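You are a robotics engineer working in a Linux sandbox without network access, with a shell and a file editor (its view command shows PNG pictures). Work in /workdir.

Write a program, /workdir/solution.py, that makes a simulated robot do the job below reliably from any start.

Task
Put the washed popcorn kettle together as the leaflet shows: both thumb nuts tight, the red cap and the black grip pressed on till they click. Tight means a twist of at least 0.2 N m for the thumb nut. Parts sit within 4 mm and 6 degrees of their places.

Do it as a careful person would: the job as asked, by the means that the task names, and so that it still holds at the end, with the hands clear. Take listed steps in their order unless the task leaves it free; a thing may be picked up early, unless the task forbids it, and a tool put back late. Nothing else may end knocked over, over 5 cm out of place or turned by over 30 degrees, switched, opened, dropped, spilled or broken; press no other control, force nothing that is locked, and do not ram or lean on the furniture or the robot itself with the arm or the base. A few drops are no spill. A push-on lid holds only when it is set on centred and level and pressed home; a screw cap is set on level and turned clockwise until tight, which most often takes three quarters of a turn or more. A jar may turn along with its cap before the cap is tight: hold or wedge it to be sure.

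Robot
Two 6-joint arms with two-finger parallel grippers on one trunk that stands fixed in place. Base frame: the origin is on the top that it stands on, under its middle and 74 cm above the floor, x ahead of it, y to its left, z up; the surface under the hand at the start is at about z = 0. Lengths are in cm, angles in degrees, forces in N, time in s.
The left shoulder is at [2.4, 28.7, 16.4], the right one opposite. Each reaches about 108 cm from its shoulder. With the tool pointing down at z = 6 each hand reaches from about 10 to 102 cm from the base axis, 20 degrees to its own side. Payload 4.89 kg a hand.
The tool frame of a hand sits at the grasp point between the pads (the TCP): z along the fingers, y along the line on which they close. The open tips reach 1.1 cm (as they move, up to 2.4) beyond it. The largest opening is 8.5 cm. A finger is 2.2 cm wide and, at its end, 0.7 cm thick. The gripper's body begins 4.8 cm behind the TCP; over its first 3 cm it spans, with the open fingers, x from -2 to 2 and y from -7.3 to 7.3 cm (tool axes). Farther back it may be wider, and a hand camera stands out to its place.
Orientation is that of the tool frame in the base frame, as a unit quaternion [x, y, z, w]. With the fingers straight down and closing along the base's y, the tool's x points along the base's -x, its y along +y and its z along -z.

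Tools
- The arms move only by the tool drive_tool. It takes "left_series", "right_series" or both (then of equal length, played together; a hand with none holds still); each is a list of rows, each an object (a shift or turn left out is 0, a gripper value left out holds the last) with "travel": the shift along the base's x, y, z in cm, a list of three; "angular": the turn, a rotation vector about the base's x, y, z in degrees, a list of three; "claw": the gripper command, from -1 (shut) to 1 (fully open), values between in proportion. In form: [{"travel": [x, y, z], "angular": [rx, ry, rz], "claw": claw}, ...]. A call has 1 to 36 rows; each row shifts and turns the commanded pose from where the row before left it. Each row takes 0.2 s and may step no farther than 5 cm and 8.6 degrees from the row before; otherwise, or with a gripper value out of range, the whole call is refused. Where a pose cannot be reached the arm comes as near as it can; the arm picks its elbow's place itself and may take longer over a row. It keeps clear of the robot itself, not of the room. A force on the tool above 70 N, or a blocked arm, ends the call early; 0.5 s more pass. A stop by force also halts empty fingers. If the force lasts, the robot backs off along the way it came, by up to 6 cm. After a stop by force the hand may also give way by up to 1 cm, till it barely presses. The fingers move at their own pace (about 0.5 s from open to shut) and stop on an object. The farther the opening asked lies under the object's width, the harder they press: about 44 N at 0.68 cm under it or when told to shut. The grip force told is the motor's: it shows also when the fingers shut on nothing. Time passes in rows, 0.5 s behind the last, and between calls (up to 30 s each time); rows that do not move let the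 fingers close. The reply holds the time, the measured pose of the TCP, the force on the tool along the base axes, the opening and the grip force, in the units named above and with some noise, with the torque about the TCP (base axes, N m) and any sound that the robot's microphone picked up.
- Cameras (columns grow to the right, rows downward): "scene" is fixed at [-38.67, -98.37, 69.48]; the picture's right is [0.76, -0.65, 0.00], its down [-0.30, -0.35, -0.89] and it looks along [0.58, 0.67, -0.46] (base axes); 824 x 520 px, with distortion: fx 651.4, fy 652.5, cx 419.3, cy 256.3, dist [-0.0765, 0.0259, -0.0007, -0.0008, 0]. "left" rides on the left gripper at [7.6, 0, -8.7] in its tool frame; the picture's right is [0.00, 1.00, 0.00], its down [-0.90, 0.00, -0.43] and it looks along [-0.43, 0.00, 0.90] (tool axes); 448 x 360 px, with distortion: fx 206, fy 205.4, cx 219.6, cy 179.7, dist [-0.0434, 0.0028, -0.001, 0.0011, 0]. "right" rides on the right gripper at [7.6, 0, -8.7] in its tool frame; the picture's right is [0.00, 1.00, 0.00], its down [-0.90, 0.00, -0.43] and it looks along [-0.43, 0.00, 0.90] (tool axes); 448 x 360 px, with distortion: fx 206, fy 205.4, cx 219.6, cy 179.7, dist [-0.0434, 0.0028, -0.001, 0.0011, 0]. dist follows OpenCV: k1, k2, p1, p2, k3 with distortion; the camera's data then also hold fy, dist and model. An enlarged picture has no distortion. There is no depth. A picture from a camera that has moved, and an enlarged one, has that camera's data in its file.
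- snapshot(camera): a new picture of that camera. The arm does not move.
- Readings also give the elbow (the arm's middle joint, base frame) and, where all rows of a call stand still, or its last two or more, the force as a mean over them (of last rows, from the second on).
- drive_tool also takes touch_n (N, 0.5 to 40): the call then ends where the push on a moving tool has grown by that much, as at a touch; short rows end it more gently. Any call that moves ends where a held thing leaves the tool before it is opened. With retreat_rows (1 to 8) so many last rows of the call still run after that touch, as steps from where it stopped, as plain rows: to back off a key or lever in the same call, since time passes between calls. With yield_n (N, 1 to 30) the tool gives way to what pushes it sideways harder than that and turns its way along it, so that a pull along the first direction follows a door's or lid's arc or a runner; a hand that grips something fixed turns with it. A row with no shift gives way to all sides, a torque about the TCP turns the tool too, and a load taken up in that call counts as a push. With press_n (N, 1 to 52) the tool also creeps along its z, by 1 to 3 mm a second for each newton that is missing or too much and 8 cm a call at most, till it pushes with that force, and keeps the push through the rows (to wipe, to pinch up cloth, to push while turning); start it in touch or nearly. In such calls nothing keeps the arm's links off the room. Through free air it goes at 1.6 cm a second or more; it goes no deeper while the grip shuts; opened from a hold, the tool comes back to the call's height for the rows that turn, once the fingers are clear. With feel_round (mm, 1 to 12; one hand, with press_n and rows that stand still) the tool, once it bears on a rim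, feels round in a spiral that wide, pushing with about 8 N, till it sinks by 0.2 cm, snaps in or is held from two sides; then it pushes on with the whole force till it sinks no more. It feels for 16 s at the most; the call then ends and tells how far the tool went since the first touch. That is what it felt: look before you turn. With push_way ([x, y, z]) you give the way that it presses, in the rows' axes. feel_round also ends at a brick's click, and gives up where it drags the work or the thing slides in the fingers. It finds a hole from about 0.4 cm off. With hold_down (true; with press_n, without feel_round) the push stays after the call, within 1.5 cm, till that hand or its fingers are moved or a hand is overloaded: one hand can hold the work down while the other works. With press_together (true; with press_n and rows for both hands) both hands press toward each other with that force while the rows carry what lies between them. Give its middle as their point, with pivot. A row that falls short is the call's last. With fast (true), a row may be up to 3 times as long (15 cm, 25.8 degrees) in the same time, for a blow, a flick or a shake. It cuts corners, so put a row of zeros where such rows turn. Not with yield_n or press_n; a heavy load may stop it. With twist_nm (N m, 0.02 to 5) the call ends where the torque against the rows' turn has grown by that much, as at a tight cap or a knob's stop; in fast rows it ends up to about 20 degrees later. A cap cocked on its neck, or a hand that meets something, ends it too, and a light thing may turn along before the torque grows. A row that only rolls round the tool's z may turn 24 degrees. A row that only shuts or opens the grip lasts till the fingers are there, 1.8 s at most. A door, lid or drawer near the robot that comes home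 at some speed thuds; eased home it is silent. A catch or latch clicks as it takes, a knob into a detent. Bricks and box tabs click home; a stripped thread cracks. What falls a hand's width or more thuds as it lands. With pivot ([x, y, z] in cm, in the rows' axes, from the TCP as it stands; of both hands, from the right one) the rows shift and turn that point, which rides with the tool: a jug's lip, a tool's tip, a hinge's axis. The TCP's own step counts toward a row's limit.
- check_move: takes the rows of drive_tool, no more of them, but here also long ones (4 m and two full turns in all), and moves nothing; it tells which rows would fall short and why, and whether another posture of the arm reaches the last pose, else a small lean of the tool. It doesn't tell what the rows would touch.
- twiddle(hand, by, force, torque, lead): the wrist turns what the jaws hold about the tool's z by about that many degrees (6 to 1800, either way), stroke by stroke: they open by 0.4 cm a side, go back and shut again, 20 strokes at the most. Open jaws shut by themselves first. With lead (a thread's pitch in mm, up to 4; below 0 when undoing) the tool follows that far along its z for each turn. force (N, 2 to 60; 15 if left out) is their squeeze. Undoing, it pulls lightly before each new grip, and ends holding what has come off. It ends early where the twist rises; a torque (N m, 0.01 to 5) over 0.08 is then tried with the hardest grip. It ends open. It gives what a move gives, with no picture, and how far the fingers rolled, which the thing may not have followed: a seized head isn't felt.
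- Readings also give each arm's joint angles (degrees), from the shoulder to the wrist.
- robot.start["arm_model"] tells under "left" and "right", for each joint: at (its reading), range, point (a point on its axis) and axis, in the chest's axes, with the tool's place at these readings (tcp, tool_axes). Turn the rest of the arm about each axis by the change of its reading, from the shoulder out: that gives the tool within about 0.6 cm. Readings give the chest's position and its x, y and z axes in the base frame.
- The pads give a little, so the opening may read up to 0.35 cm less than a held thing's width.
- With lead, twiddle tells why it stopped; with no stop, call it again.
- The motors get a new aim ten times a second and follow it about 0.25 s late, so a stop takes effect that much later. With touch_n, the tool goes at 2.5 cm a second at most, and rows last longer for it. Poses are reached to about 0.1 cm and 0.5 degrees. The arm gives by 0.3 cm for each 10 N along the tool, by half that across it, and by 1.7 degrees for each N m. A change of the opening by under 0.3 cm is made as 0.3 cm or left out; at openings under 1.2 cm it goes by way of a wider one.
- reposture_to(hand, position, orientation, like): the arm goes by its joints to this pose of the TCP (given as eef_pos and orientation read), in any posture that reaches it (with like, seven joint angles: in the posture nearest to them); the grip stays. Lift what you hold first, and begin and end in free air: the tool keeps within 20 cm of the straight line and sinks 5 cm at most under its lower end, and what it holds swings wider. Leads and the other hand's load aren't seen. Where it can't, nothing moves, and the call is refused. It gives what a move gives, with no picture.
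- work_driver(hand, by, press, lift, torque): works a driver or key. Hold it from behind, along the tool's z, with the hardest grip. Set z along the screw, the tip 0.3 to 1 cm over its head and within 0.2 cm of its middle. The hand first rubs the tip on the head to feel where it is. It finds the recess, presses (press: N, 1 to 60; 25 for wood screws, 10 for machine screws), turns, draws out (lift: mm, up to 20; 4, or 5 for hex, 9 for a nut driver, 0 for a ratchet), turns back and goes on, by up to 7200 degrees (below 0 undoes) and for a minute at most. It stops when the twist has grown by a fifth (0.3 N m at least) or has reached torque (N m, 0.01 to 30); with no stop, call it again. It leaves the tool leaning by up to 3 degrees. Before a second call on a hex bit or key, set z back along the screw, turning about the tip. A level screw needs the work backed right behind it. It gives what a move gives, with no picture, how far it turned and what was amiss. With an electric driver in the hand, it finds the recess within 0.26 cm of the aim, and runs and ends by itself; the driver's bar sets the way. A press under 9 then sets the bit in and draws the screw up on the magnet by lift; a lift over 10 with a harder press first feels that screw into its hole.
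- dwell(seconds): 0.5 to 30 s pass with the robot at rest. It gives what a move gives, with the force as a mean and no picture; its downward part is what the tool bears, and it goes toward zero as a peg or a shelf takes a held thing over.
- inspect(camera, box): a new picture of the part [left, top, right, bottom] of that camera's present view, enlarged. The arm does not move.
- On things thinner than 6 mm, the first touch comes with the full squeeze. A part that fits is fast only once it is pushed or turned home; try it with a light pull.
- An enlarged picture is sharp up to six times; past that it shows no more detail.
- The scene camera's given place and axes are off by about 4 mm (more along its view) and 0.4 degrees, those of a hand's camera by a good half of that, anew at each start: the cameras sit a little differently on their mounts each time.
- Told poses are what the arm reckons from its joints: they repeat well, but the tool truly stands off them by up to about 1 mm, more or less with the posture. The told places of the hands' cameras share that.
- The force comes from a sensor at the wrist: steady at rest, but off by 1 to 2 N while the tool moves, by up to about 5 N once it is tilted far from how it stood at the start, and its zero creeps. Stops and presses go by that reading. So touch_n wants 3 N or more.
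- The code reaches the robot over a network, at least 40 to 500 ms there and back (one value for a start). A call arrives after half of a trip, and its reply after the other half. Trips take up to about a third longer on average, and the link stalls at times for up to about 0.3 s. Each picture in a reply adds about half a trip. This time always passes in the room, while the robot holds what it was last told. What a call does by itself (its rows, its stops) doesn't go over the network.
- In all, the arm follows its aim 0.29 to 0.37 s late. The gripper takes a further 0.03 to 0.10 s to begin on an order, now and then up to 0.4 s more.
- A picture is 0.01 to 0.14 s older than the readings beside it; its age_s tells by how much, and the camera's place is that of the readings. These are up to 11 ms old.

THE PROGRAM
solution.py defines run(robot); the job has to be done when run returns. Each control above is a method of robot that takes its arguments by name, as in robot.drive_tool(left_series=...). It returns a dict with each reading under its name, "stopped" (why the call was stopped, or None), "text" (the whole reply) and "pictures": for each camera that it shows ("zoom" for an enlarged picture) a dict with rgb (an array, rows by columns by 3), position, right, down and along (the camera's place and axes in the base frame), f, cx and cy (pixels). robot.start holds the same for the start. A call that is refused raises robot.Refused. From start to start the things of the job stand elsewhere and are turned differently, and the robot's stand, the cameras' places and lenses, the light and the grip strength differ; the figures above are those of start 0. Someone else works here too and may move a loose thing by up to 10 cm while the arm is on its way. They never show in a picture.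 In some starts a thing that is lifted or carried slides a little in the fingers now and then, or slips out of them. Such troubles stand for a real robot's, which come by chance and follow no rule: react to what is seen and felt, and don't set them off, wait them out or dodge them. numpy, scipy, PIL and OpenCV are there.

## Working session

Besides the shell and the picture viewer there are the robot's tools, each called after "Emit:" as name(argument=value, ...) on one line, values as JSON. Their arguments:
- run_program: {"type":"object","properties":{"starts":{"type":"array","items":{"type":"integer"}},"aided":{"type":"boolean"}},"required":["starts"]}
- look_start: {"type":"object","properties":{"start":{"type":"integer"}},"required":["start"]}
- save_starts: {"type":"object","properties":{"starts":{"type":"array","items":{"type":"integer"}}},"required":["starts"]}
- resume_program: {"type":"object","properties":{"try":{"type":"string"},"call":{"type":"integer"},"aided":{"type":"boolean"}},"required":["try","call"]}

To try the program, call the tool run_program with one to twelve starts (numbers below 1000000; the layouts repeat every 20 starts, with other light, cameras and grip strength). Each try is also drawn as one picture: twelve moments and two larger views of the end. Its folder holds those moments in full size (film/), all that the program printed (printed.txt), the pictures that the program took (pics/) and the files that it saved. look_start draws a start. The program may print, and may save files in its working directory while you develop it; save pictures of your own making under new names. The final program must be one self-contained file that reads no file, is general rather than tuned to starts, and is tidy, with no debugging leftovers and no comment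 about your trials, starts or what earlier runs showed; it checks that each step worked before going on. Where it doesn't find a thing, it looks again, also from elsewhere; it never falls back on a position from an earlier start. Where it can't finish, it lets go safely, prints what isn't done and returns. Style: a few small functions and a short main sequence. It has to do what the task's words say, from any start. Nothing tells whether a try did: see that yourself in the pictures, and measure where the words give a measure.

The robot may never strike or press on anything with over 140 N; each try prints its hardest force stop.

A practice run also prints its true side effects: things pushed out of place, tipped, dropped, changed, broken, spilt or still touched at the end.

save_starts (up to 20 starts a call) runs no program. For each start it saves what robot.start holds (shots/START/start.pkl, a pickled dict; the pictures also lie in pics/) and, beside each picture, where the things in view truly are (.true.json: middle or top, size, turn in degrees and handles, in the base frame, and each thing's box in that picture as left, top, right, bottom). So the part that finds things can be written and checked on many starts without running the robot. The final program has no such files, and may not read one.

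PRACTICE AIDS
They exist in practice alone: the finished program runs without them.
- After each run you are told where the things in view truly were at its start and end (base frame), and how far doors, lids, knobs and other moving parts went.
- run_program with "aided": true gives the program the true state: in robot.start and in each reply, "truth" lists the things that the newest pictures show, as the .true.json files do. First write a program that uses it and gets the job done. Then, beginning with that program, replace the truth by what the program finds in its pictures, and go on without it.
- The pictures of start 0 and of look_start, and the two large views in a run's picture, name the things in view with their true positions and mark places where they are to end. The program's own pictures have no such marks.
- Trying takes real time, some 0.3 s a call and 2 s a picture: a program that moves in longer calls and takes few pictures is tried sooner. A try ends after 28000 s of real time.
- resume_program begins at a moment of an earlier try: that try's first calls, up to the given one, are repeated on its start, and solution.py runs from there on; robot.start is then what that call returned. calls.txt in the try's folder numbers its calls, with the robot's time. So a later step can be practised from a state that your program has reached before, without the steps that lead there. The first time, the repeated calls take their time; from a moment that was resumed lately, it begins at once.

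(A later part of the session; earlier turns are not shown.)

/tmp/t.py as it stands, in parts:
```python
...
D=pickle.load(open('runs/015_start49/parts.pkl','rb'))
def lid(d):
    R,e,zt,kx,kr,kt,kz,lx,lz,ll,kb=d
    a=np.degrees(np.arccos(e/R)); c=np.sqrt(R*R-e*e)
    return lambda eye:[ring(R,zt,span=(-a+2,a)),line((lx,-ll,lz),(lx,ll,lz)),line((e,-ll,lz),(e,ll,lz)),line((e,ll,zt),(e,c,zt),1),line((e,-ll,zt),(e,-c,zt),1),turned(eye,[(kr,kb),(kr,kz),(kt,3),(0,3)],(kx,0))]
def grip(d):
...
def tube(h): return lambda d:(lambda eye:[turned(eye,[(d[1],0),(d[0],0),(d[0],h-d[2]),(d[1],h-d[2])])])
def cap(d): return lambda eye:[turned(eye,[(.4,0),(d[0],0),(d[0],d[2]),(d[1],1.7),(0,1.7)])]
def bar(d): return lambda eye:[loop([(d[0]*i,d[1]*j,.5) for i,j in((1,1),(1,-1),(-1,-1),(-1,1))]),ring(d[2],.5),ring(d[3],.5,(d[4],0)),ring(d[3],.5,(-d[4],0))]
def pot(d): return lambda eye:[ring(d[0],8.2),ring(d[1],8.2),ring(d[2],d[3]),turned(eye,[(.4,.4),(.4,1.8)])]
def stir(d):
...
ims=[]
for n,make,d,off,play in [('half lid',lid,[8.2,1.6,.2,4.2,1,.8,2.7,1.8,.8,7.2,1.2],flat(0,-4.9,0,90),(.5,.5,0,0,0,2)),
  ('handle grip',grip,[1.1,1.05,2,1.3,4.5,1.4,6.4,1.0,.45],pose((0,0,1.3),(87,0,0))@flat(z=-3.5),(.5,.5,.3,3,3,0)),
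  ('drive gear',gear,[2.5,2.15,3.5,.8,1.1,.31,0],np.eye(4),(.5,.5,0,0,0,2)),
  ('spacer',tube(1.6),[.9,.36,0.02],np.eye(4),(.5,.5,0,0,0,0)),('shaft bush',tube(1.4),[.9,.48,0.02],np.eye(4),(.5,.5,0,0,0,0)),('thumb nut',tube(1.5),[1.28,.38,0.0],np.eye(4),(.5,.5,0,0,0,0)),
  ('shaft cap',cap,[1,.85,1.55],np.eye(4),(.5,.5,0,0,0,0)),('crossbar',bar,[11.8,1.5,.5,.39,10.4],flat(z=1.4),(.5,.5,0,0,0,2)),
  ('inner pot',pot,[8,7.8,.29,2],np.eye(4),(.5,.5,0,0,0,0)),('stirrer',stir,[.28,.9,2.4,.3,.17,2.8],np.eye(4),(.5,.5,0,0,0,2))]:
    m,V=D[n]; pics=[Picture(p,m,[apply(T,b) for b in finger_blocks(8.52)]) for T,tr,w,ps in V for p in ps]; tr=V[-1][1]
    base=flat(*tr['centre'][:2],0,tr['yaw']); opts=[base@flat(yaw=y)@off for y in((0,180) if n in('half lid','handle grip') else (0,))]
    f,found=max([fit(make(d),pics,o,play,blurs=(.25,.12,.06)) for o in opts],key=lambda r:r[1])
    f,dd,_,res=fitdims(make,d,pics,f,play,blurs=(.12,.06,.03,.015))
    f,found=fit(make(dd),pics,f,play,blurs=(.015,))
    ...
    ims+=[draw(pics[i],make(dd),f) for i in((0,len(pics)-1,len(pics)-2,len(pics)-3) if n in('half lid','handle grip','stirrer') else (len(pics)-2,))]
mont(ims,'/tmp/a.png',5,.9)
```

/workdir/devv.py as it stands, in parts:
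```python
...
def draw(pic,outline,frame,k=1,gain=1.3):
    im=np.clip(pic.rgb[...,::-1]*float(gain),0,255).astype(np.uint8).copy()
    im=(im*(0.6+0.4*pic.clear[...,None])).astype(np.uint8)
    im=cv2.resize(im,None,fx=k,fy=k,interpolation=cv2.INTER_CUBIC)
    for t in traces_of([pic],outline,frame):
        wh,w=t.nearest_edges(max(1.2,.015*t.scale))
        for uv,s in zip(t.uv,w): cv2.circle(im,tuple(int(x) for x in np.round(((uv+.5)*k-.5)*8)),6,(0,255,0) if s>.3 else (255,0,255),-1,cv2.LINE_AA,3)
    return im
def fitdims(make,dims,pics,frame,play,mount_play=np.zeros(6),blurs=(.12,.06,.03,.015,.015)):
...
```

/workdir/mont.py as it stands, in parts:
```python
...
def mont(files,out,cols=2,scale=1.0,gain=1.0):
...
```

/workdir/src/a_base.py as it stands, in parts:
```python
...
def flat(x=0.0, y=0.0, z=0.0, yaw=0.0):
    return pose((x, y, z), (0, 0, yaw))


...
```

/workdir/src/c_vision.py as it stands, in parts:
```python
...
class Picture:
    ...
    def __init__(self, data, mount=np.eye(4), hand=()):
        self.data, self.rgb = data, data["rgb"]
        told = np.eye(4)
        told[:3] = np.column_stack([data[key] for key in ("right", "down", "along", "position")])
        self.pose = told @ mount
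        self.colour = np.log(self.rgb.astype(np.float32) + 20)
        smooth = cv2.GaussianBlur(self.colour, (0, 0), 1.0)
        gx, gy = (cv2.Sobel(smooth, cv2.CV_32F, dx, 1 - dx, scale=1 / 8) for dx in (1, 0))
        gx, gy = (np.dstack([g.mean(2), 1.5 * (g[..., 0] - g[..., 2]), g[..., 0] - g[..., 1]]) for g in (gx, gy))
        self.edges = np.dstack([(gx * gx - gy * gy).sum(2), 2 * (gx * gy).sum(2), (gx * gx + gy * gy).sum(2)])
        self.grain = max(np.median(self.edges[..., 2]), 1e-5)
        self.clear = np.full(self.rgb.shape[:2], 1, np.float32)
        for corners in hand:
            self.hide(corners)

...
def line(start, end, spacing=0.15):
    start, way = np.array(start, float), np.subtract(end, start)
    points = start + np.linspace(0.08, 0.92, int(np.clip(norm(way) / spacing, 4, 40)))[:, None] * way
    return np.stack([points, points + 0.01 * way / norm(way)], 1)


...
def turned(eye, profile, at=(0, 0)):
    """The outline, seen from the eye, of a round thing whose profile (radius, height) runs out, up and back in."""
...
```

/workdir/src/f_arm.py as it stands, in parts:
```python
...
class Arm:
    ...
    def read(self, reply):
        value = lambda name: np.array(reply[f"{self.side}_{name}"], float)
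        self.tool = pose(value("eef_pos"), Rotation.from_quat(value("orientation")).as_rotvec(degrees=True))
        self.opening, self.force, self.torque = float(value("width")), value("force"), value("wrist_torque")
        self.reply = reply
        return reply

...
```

View /tmp/a.png

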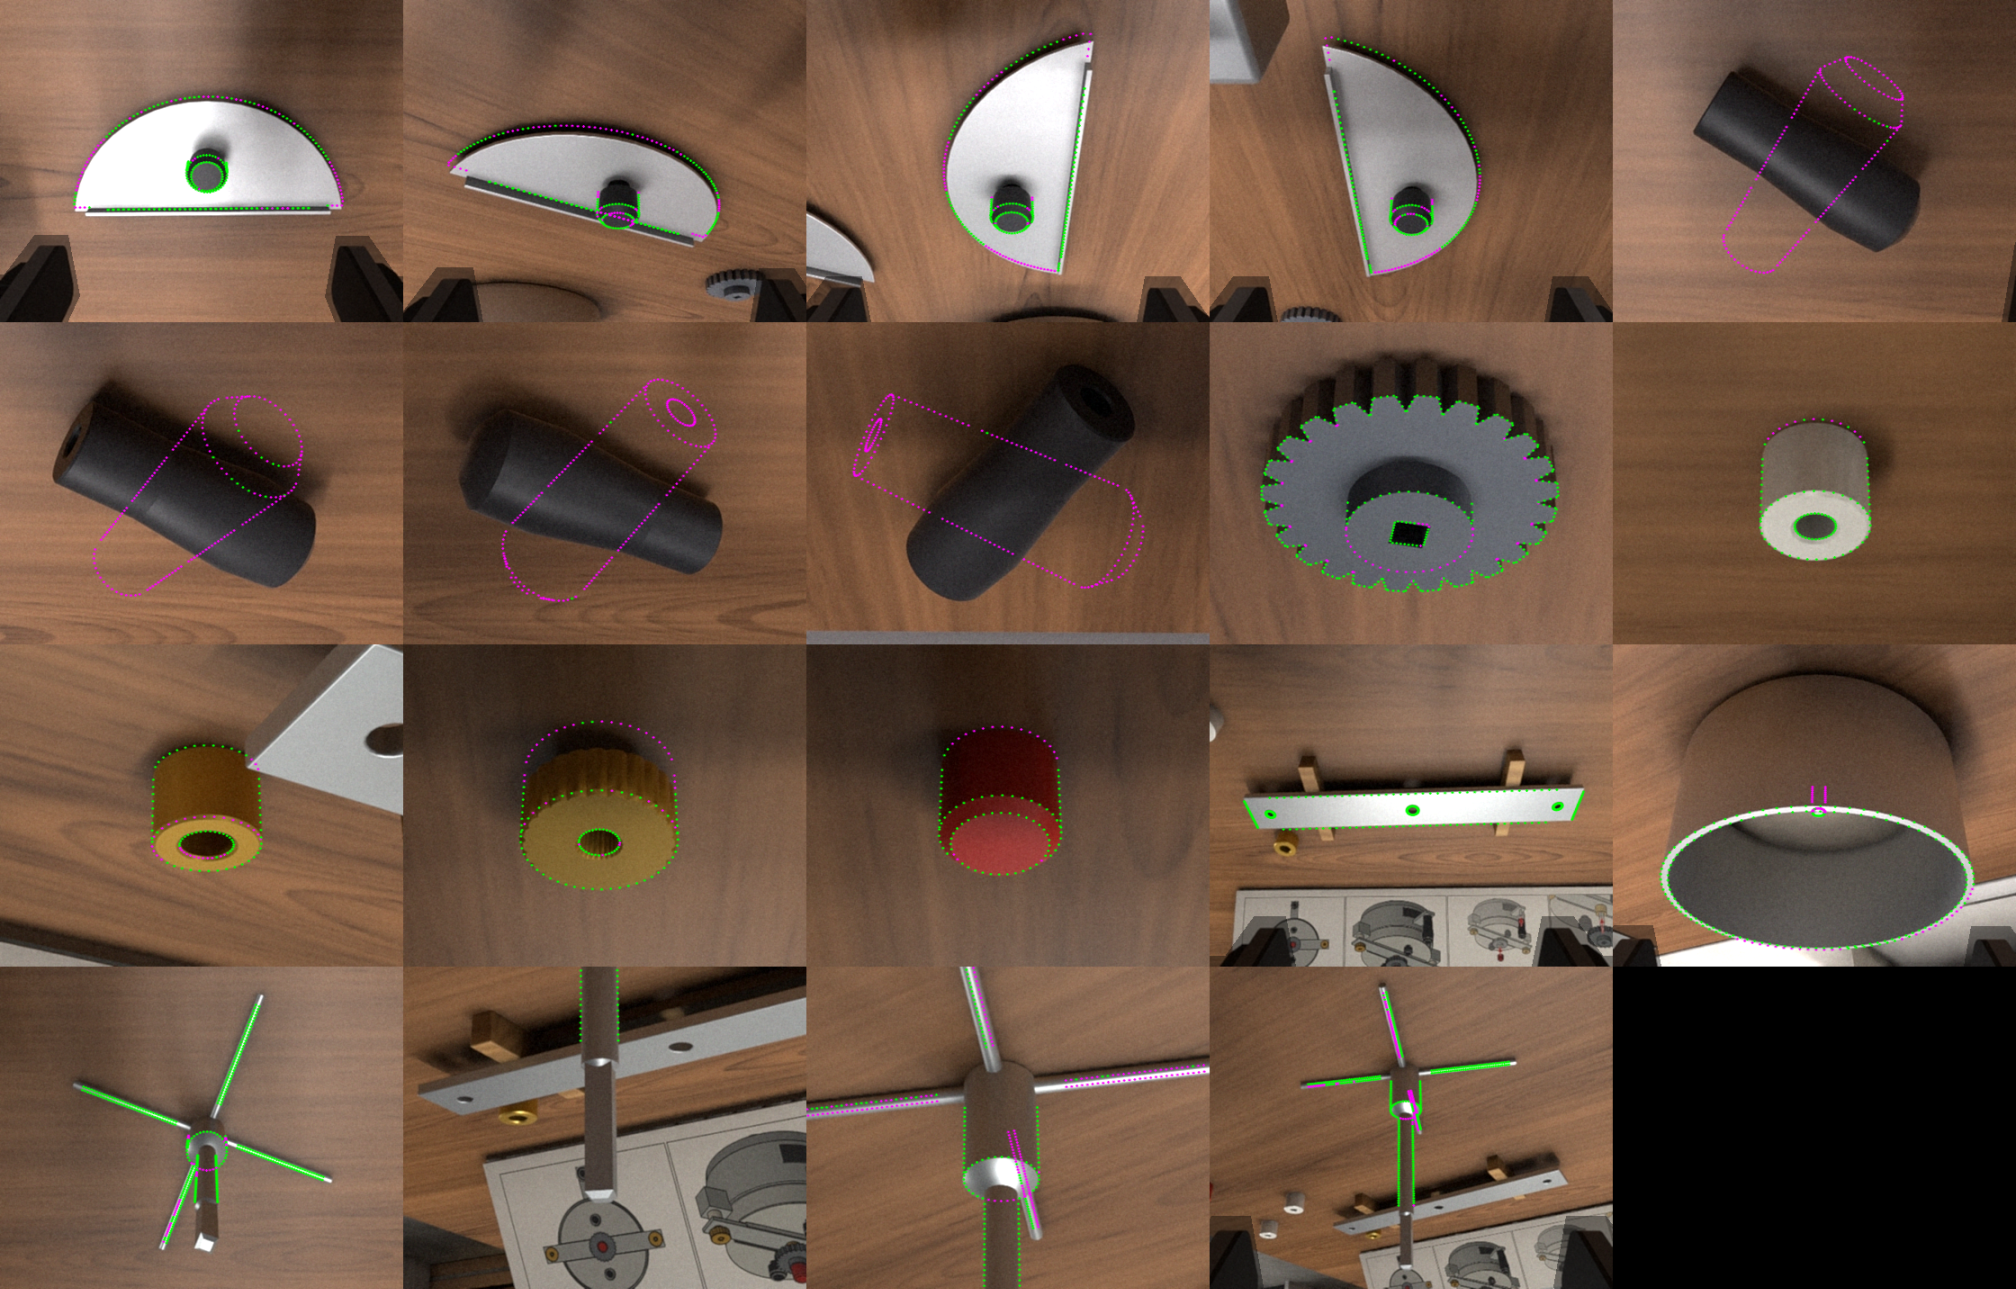

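```bash
cd /workdir && python3 - <<'E'
s=open('src/c_vision.py').read()
s=s.replace('''        self.colour = np.log(self.rgb.astype(np.float32) + 20)
        smooth = cv2.GaussianBlur(self.colour, (0, 0), 1.0)
''','''        smooth = cv2.GaussianBlur(self.rgb.astype(np.float32), (0, 0), 1.0)
''').replace("max(np.median(self.edges[..., 2]), 1e-5)","max(np.median(self.edges[..., 2]), 0.2)")
open('src/c_vision.py','w').write(s)
s=open('/tmp/t.py').read()
s=s.replace("for y in((0,180) if n in('half lid','handle grip') else (0,))","for y in((0,90,180,270) if n in('half lid','handle grip') else (0,))")
s=s.replace("R,e,zt,kx,kr,kt,kz,lx,lz,ll,kb=d","R,e,zt,kx,kr,kt,kz,lx,lz,lo=d;ll=7.2;kb=1.4").replace("line((e,-ll,lz),(e,ll,lz))","line((lo,-ll,lz),(lo,ll,lz))").replace("[8.2,1.6,.2,4.2,1,.8,2.7,1.8,.8,7.2,1.2]","[8.2,1.6,.2,4.75,1,.8,2.7,1.75,1.1,1.5]")
s=s.replace("('thumb nut',tube(1.5),[1.28,.38,0.0]","('thumb nut',nut,[1.28,.38,.5]").replace("def cap(d)","def nut(d): return lambda eye:[turned(eye,[(0,d[2]),(d[0],d[2]),(d[0],1.5),(d[1],1.5)])]\ndef cap(d)")
s=s.replace("[2.5,2.15,3.5,.8,1.1,.31,0]","[2.6,2.24,4,.9,1.1,.31,7.5]").replace("[.28,.9,2.4,.3,.17,2.8]","[.28,.9,2.9,.35,.2,3.3]")
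s=s.replace("turned(eye,[(.4,.4),(.4,1.8)])]","turned(eye,[(.4,.4),(.4,1.8)])][:4 if norm(eye[:2])<7.5*eye[2]/8 else 2]").replace("[8,7.8,.29,2]","[8,7.7,.29,2]")
open('/tmp/t.py','w').write(s)
E
python3 /tmp/t.py
```

```text
half lid [ -0.045   4.95    0.      0.      0.    -89.879] [8.407 1.56  0.428 4.806 1.077 0.803 2.652 1.837 1.454 1.618] 0.76 0.031
handle grip [  3.493  -0.003   1.093  66.679 -66.778 -70.945] [1.058 1.091 2.346 1.378 5.001 1.284 6.612 0.78  0.479] 0.74 0.014
drive gear [ 0.047 -0.008  0.     0.     0.    -0.3  ] [2.61  2.24  3.981 0.919 1.096 0.301 7.516] 0.85 0.009
spacer [ 0.001 -0.102  0.     0.     0.    -0.   ] [0.897 0.341 0.029] 0.85 0.011
shaft bush [ 0.066 -0.093  0.     0.     0.     0.   ] [0.886 0.454 0.045] 0.71 0.014
thumb nut [0.025 0.031 0.    0.    0.    0.   ] [1.287 0.339 0.604] 0.79 0.012
shaft cap [-0.095 -0.002  0.     0.     0.     0.   ] [0.998 0.801 1.516] 0.74 0.013
crossbar [ 0.052 -0.15   1.4    0.     0.     0.283] [11.781  1.5    0.439  0.333 10.386] 1.0 0.034
inner pot [0.013 0.004 0.    0.    0.    0.   ] [8.012 7.687 0.282 2.605] 0.96 0.015
stirrer [ 0.07  -0.111  0.     0.     0.    -0.153] [0.28  0.897 3.05  0.331 0.068 3.118] 0.82 0.022
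```

View /tmp/a.png

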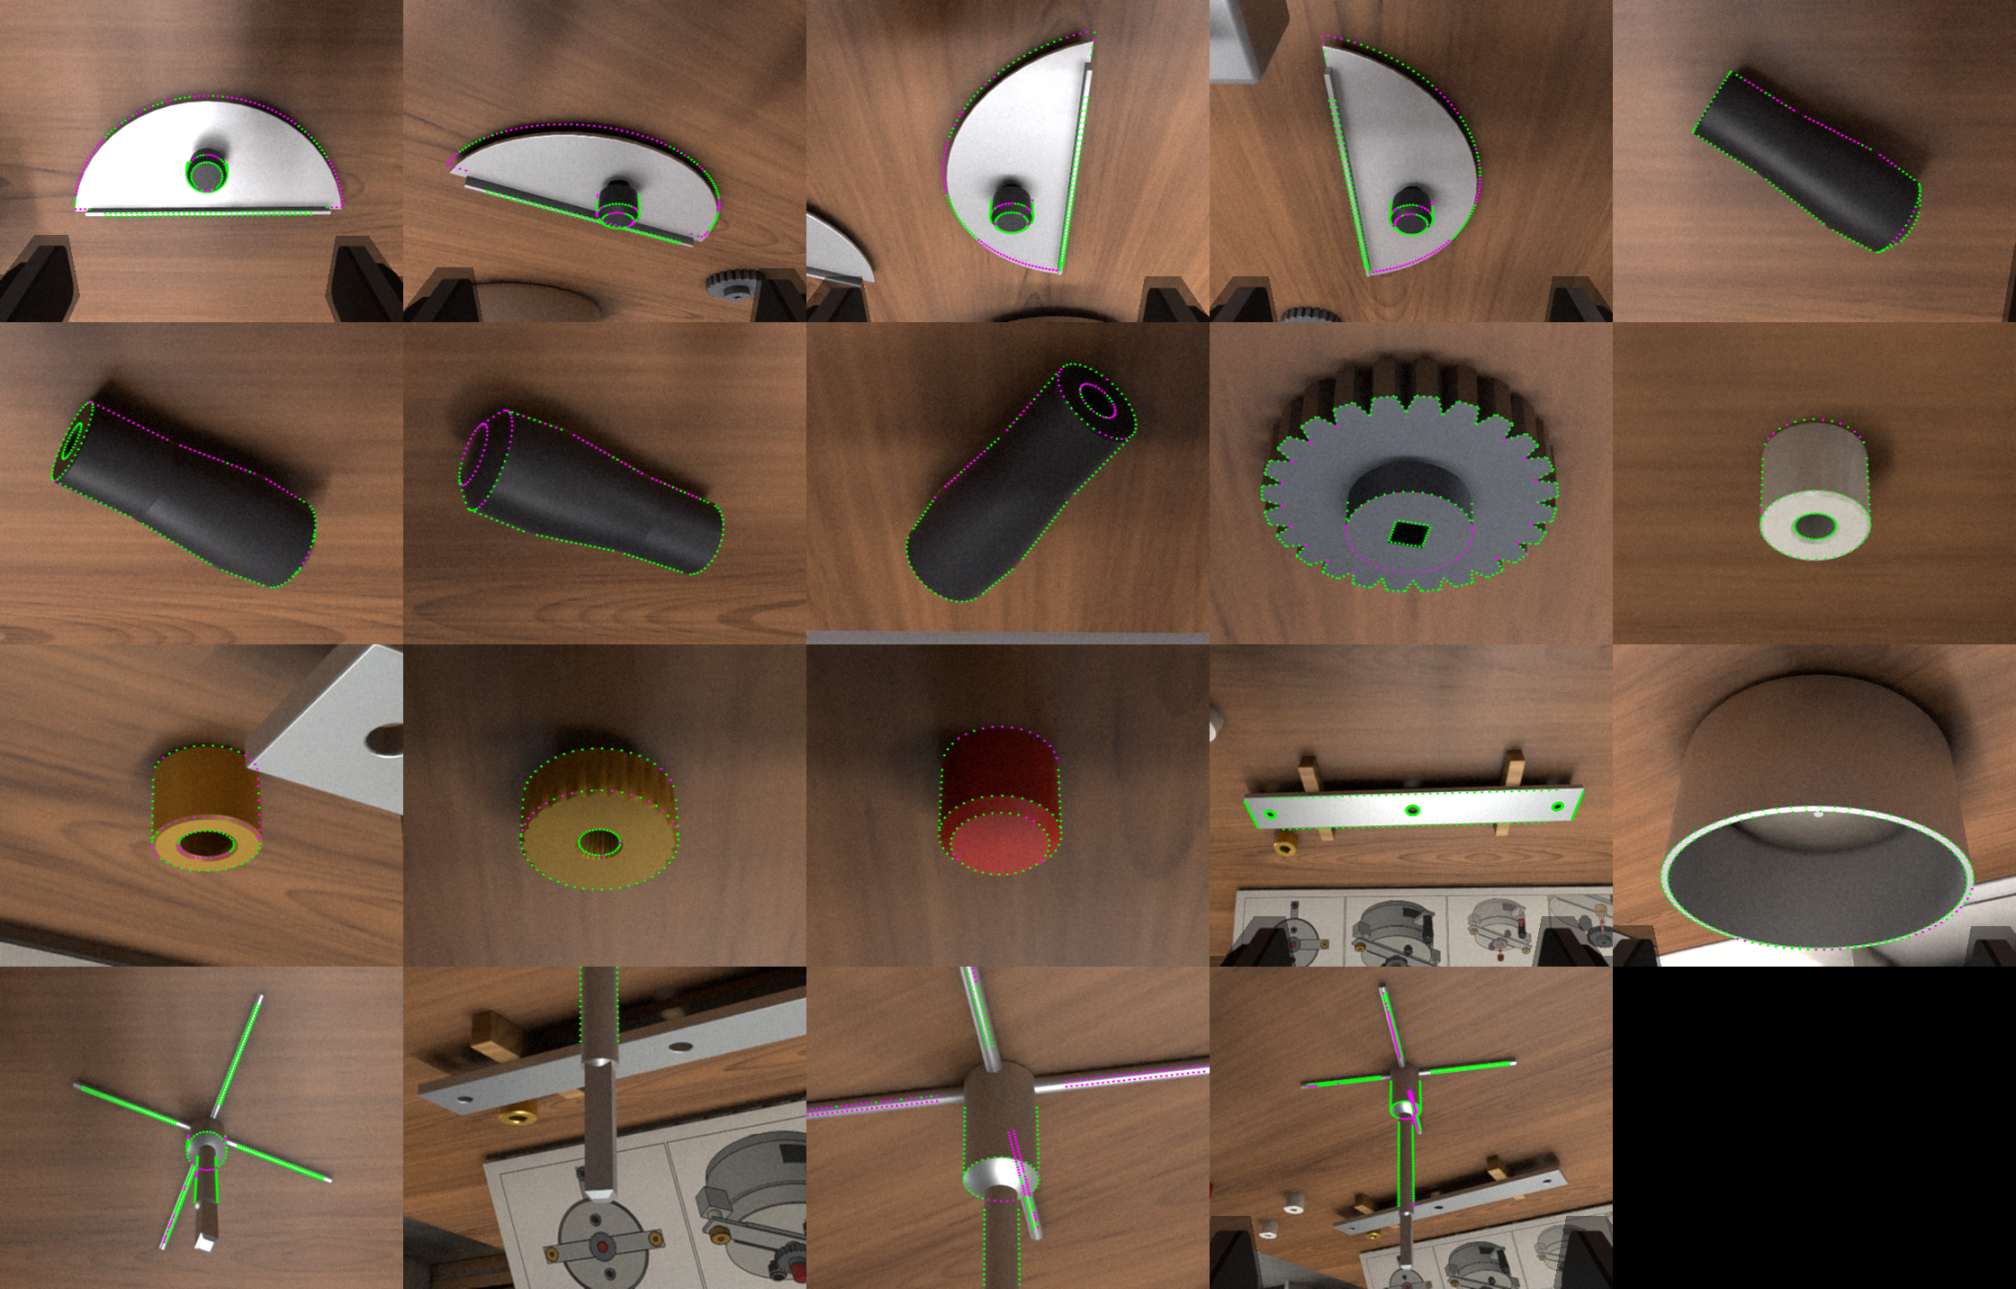

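```bash
cd /workdir && python3 - <<'E'
s=open('/tmp/t.py').read()
i=s.index("for n,make,d,off,play in ["); j=s.index("    m,V=D[n]")
s=s[:i]+"for n,make,d,off,play in [('half lid',lid,[8.2,1.6,z,4.8,1,.8,2.7,1.84,1.45,1.6],flat(0,-4.9,0,90),(.5,.5,0,0,0,2)) for z in (.7,)]:\n"+s[j:]
s=s.replace("f,dd,_,res=fitdims(make,d,pics,f,play,blurs=(.12,.06,.03,.015))","f,dd,_,res=fitdims(make,d,pics,f,play,blurs=(.06,.03,.015,.015))").replace("mont(ims,'/tmp/a.png',5,.9)","mont([draw(pics[i],make(dd),f,3)[100:950,150:1200] for i in (0,4,5,6)],'/tmp/a.png',2,.8)")
open('/tmp/t2.py','w').write(s)
E
python3 /tmp/t2.py
```

```text
half lid [ -0.051   4.948   0.      0.      0.    -89.846] [8.203 1.615 0.851 4.805 1.077 0.803 2.652 1.835 1.453 1.616] 0.92 0.02
```

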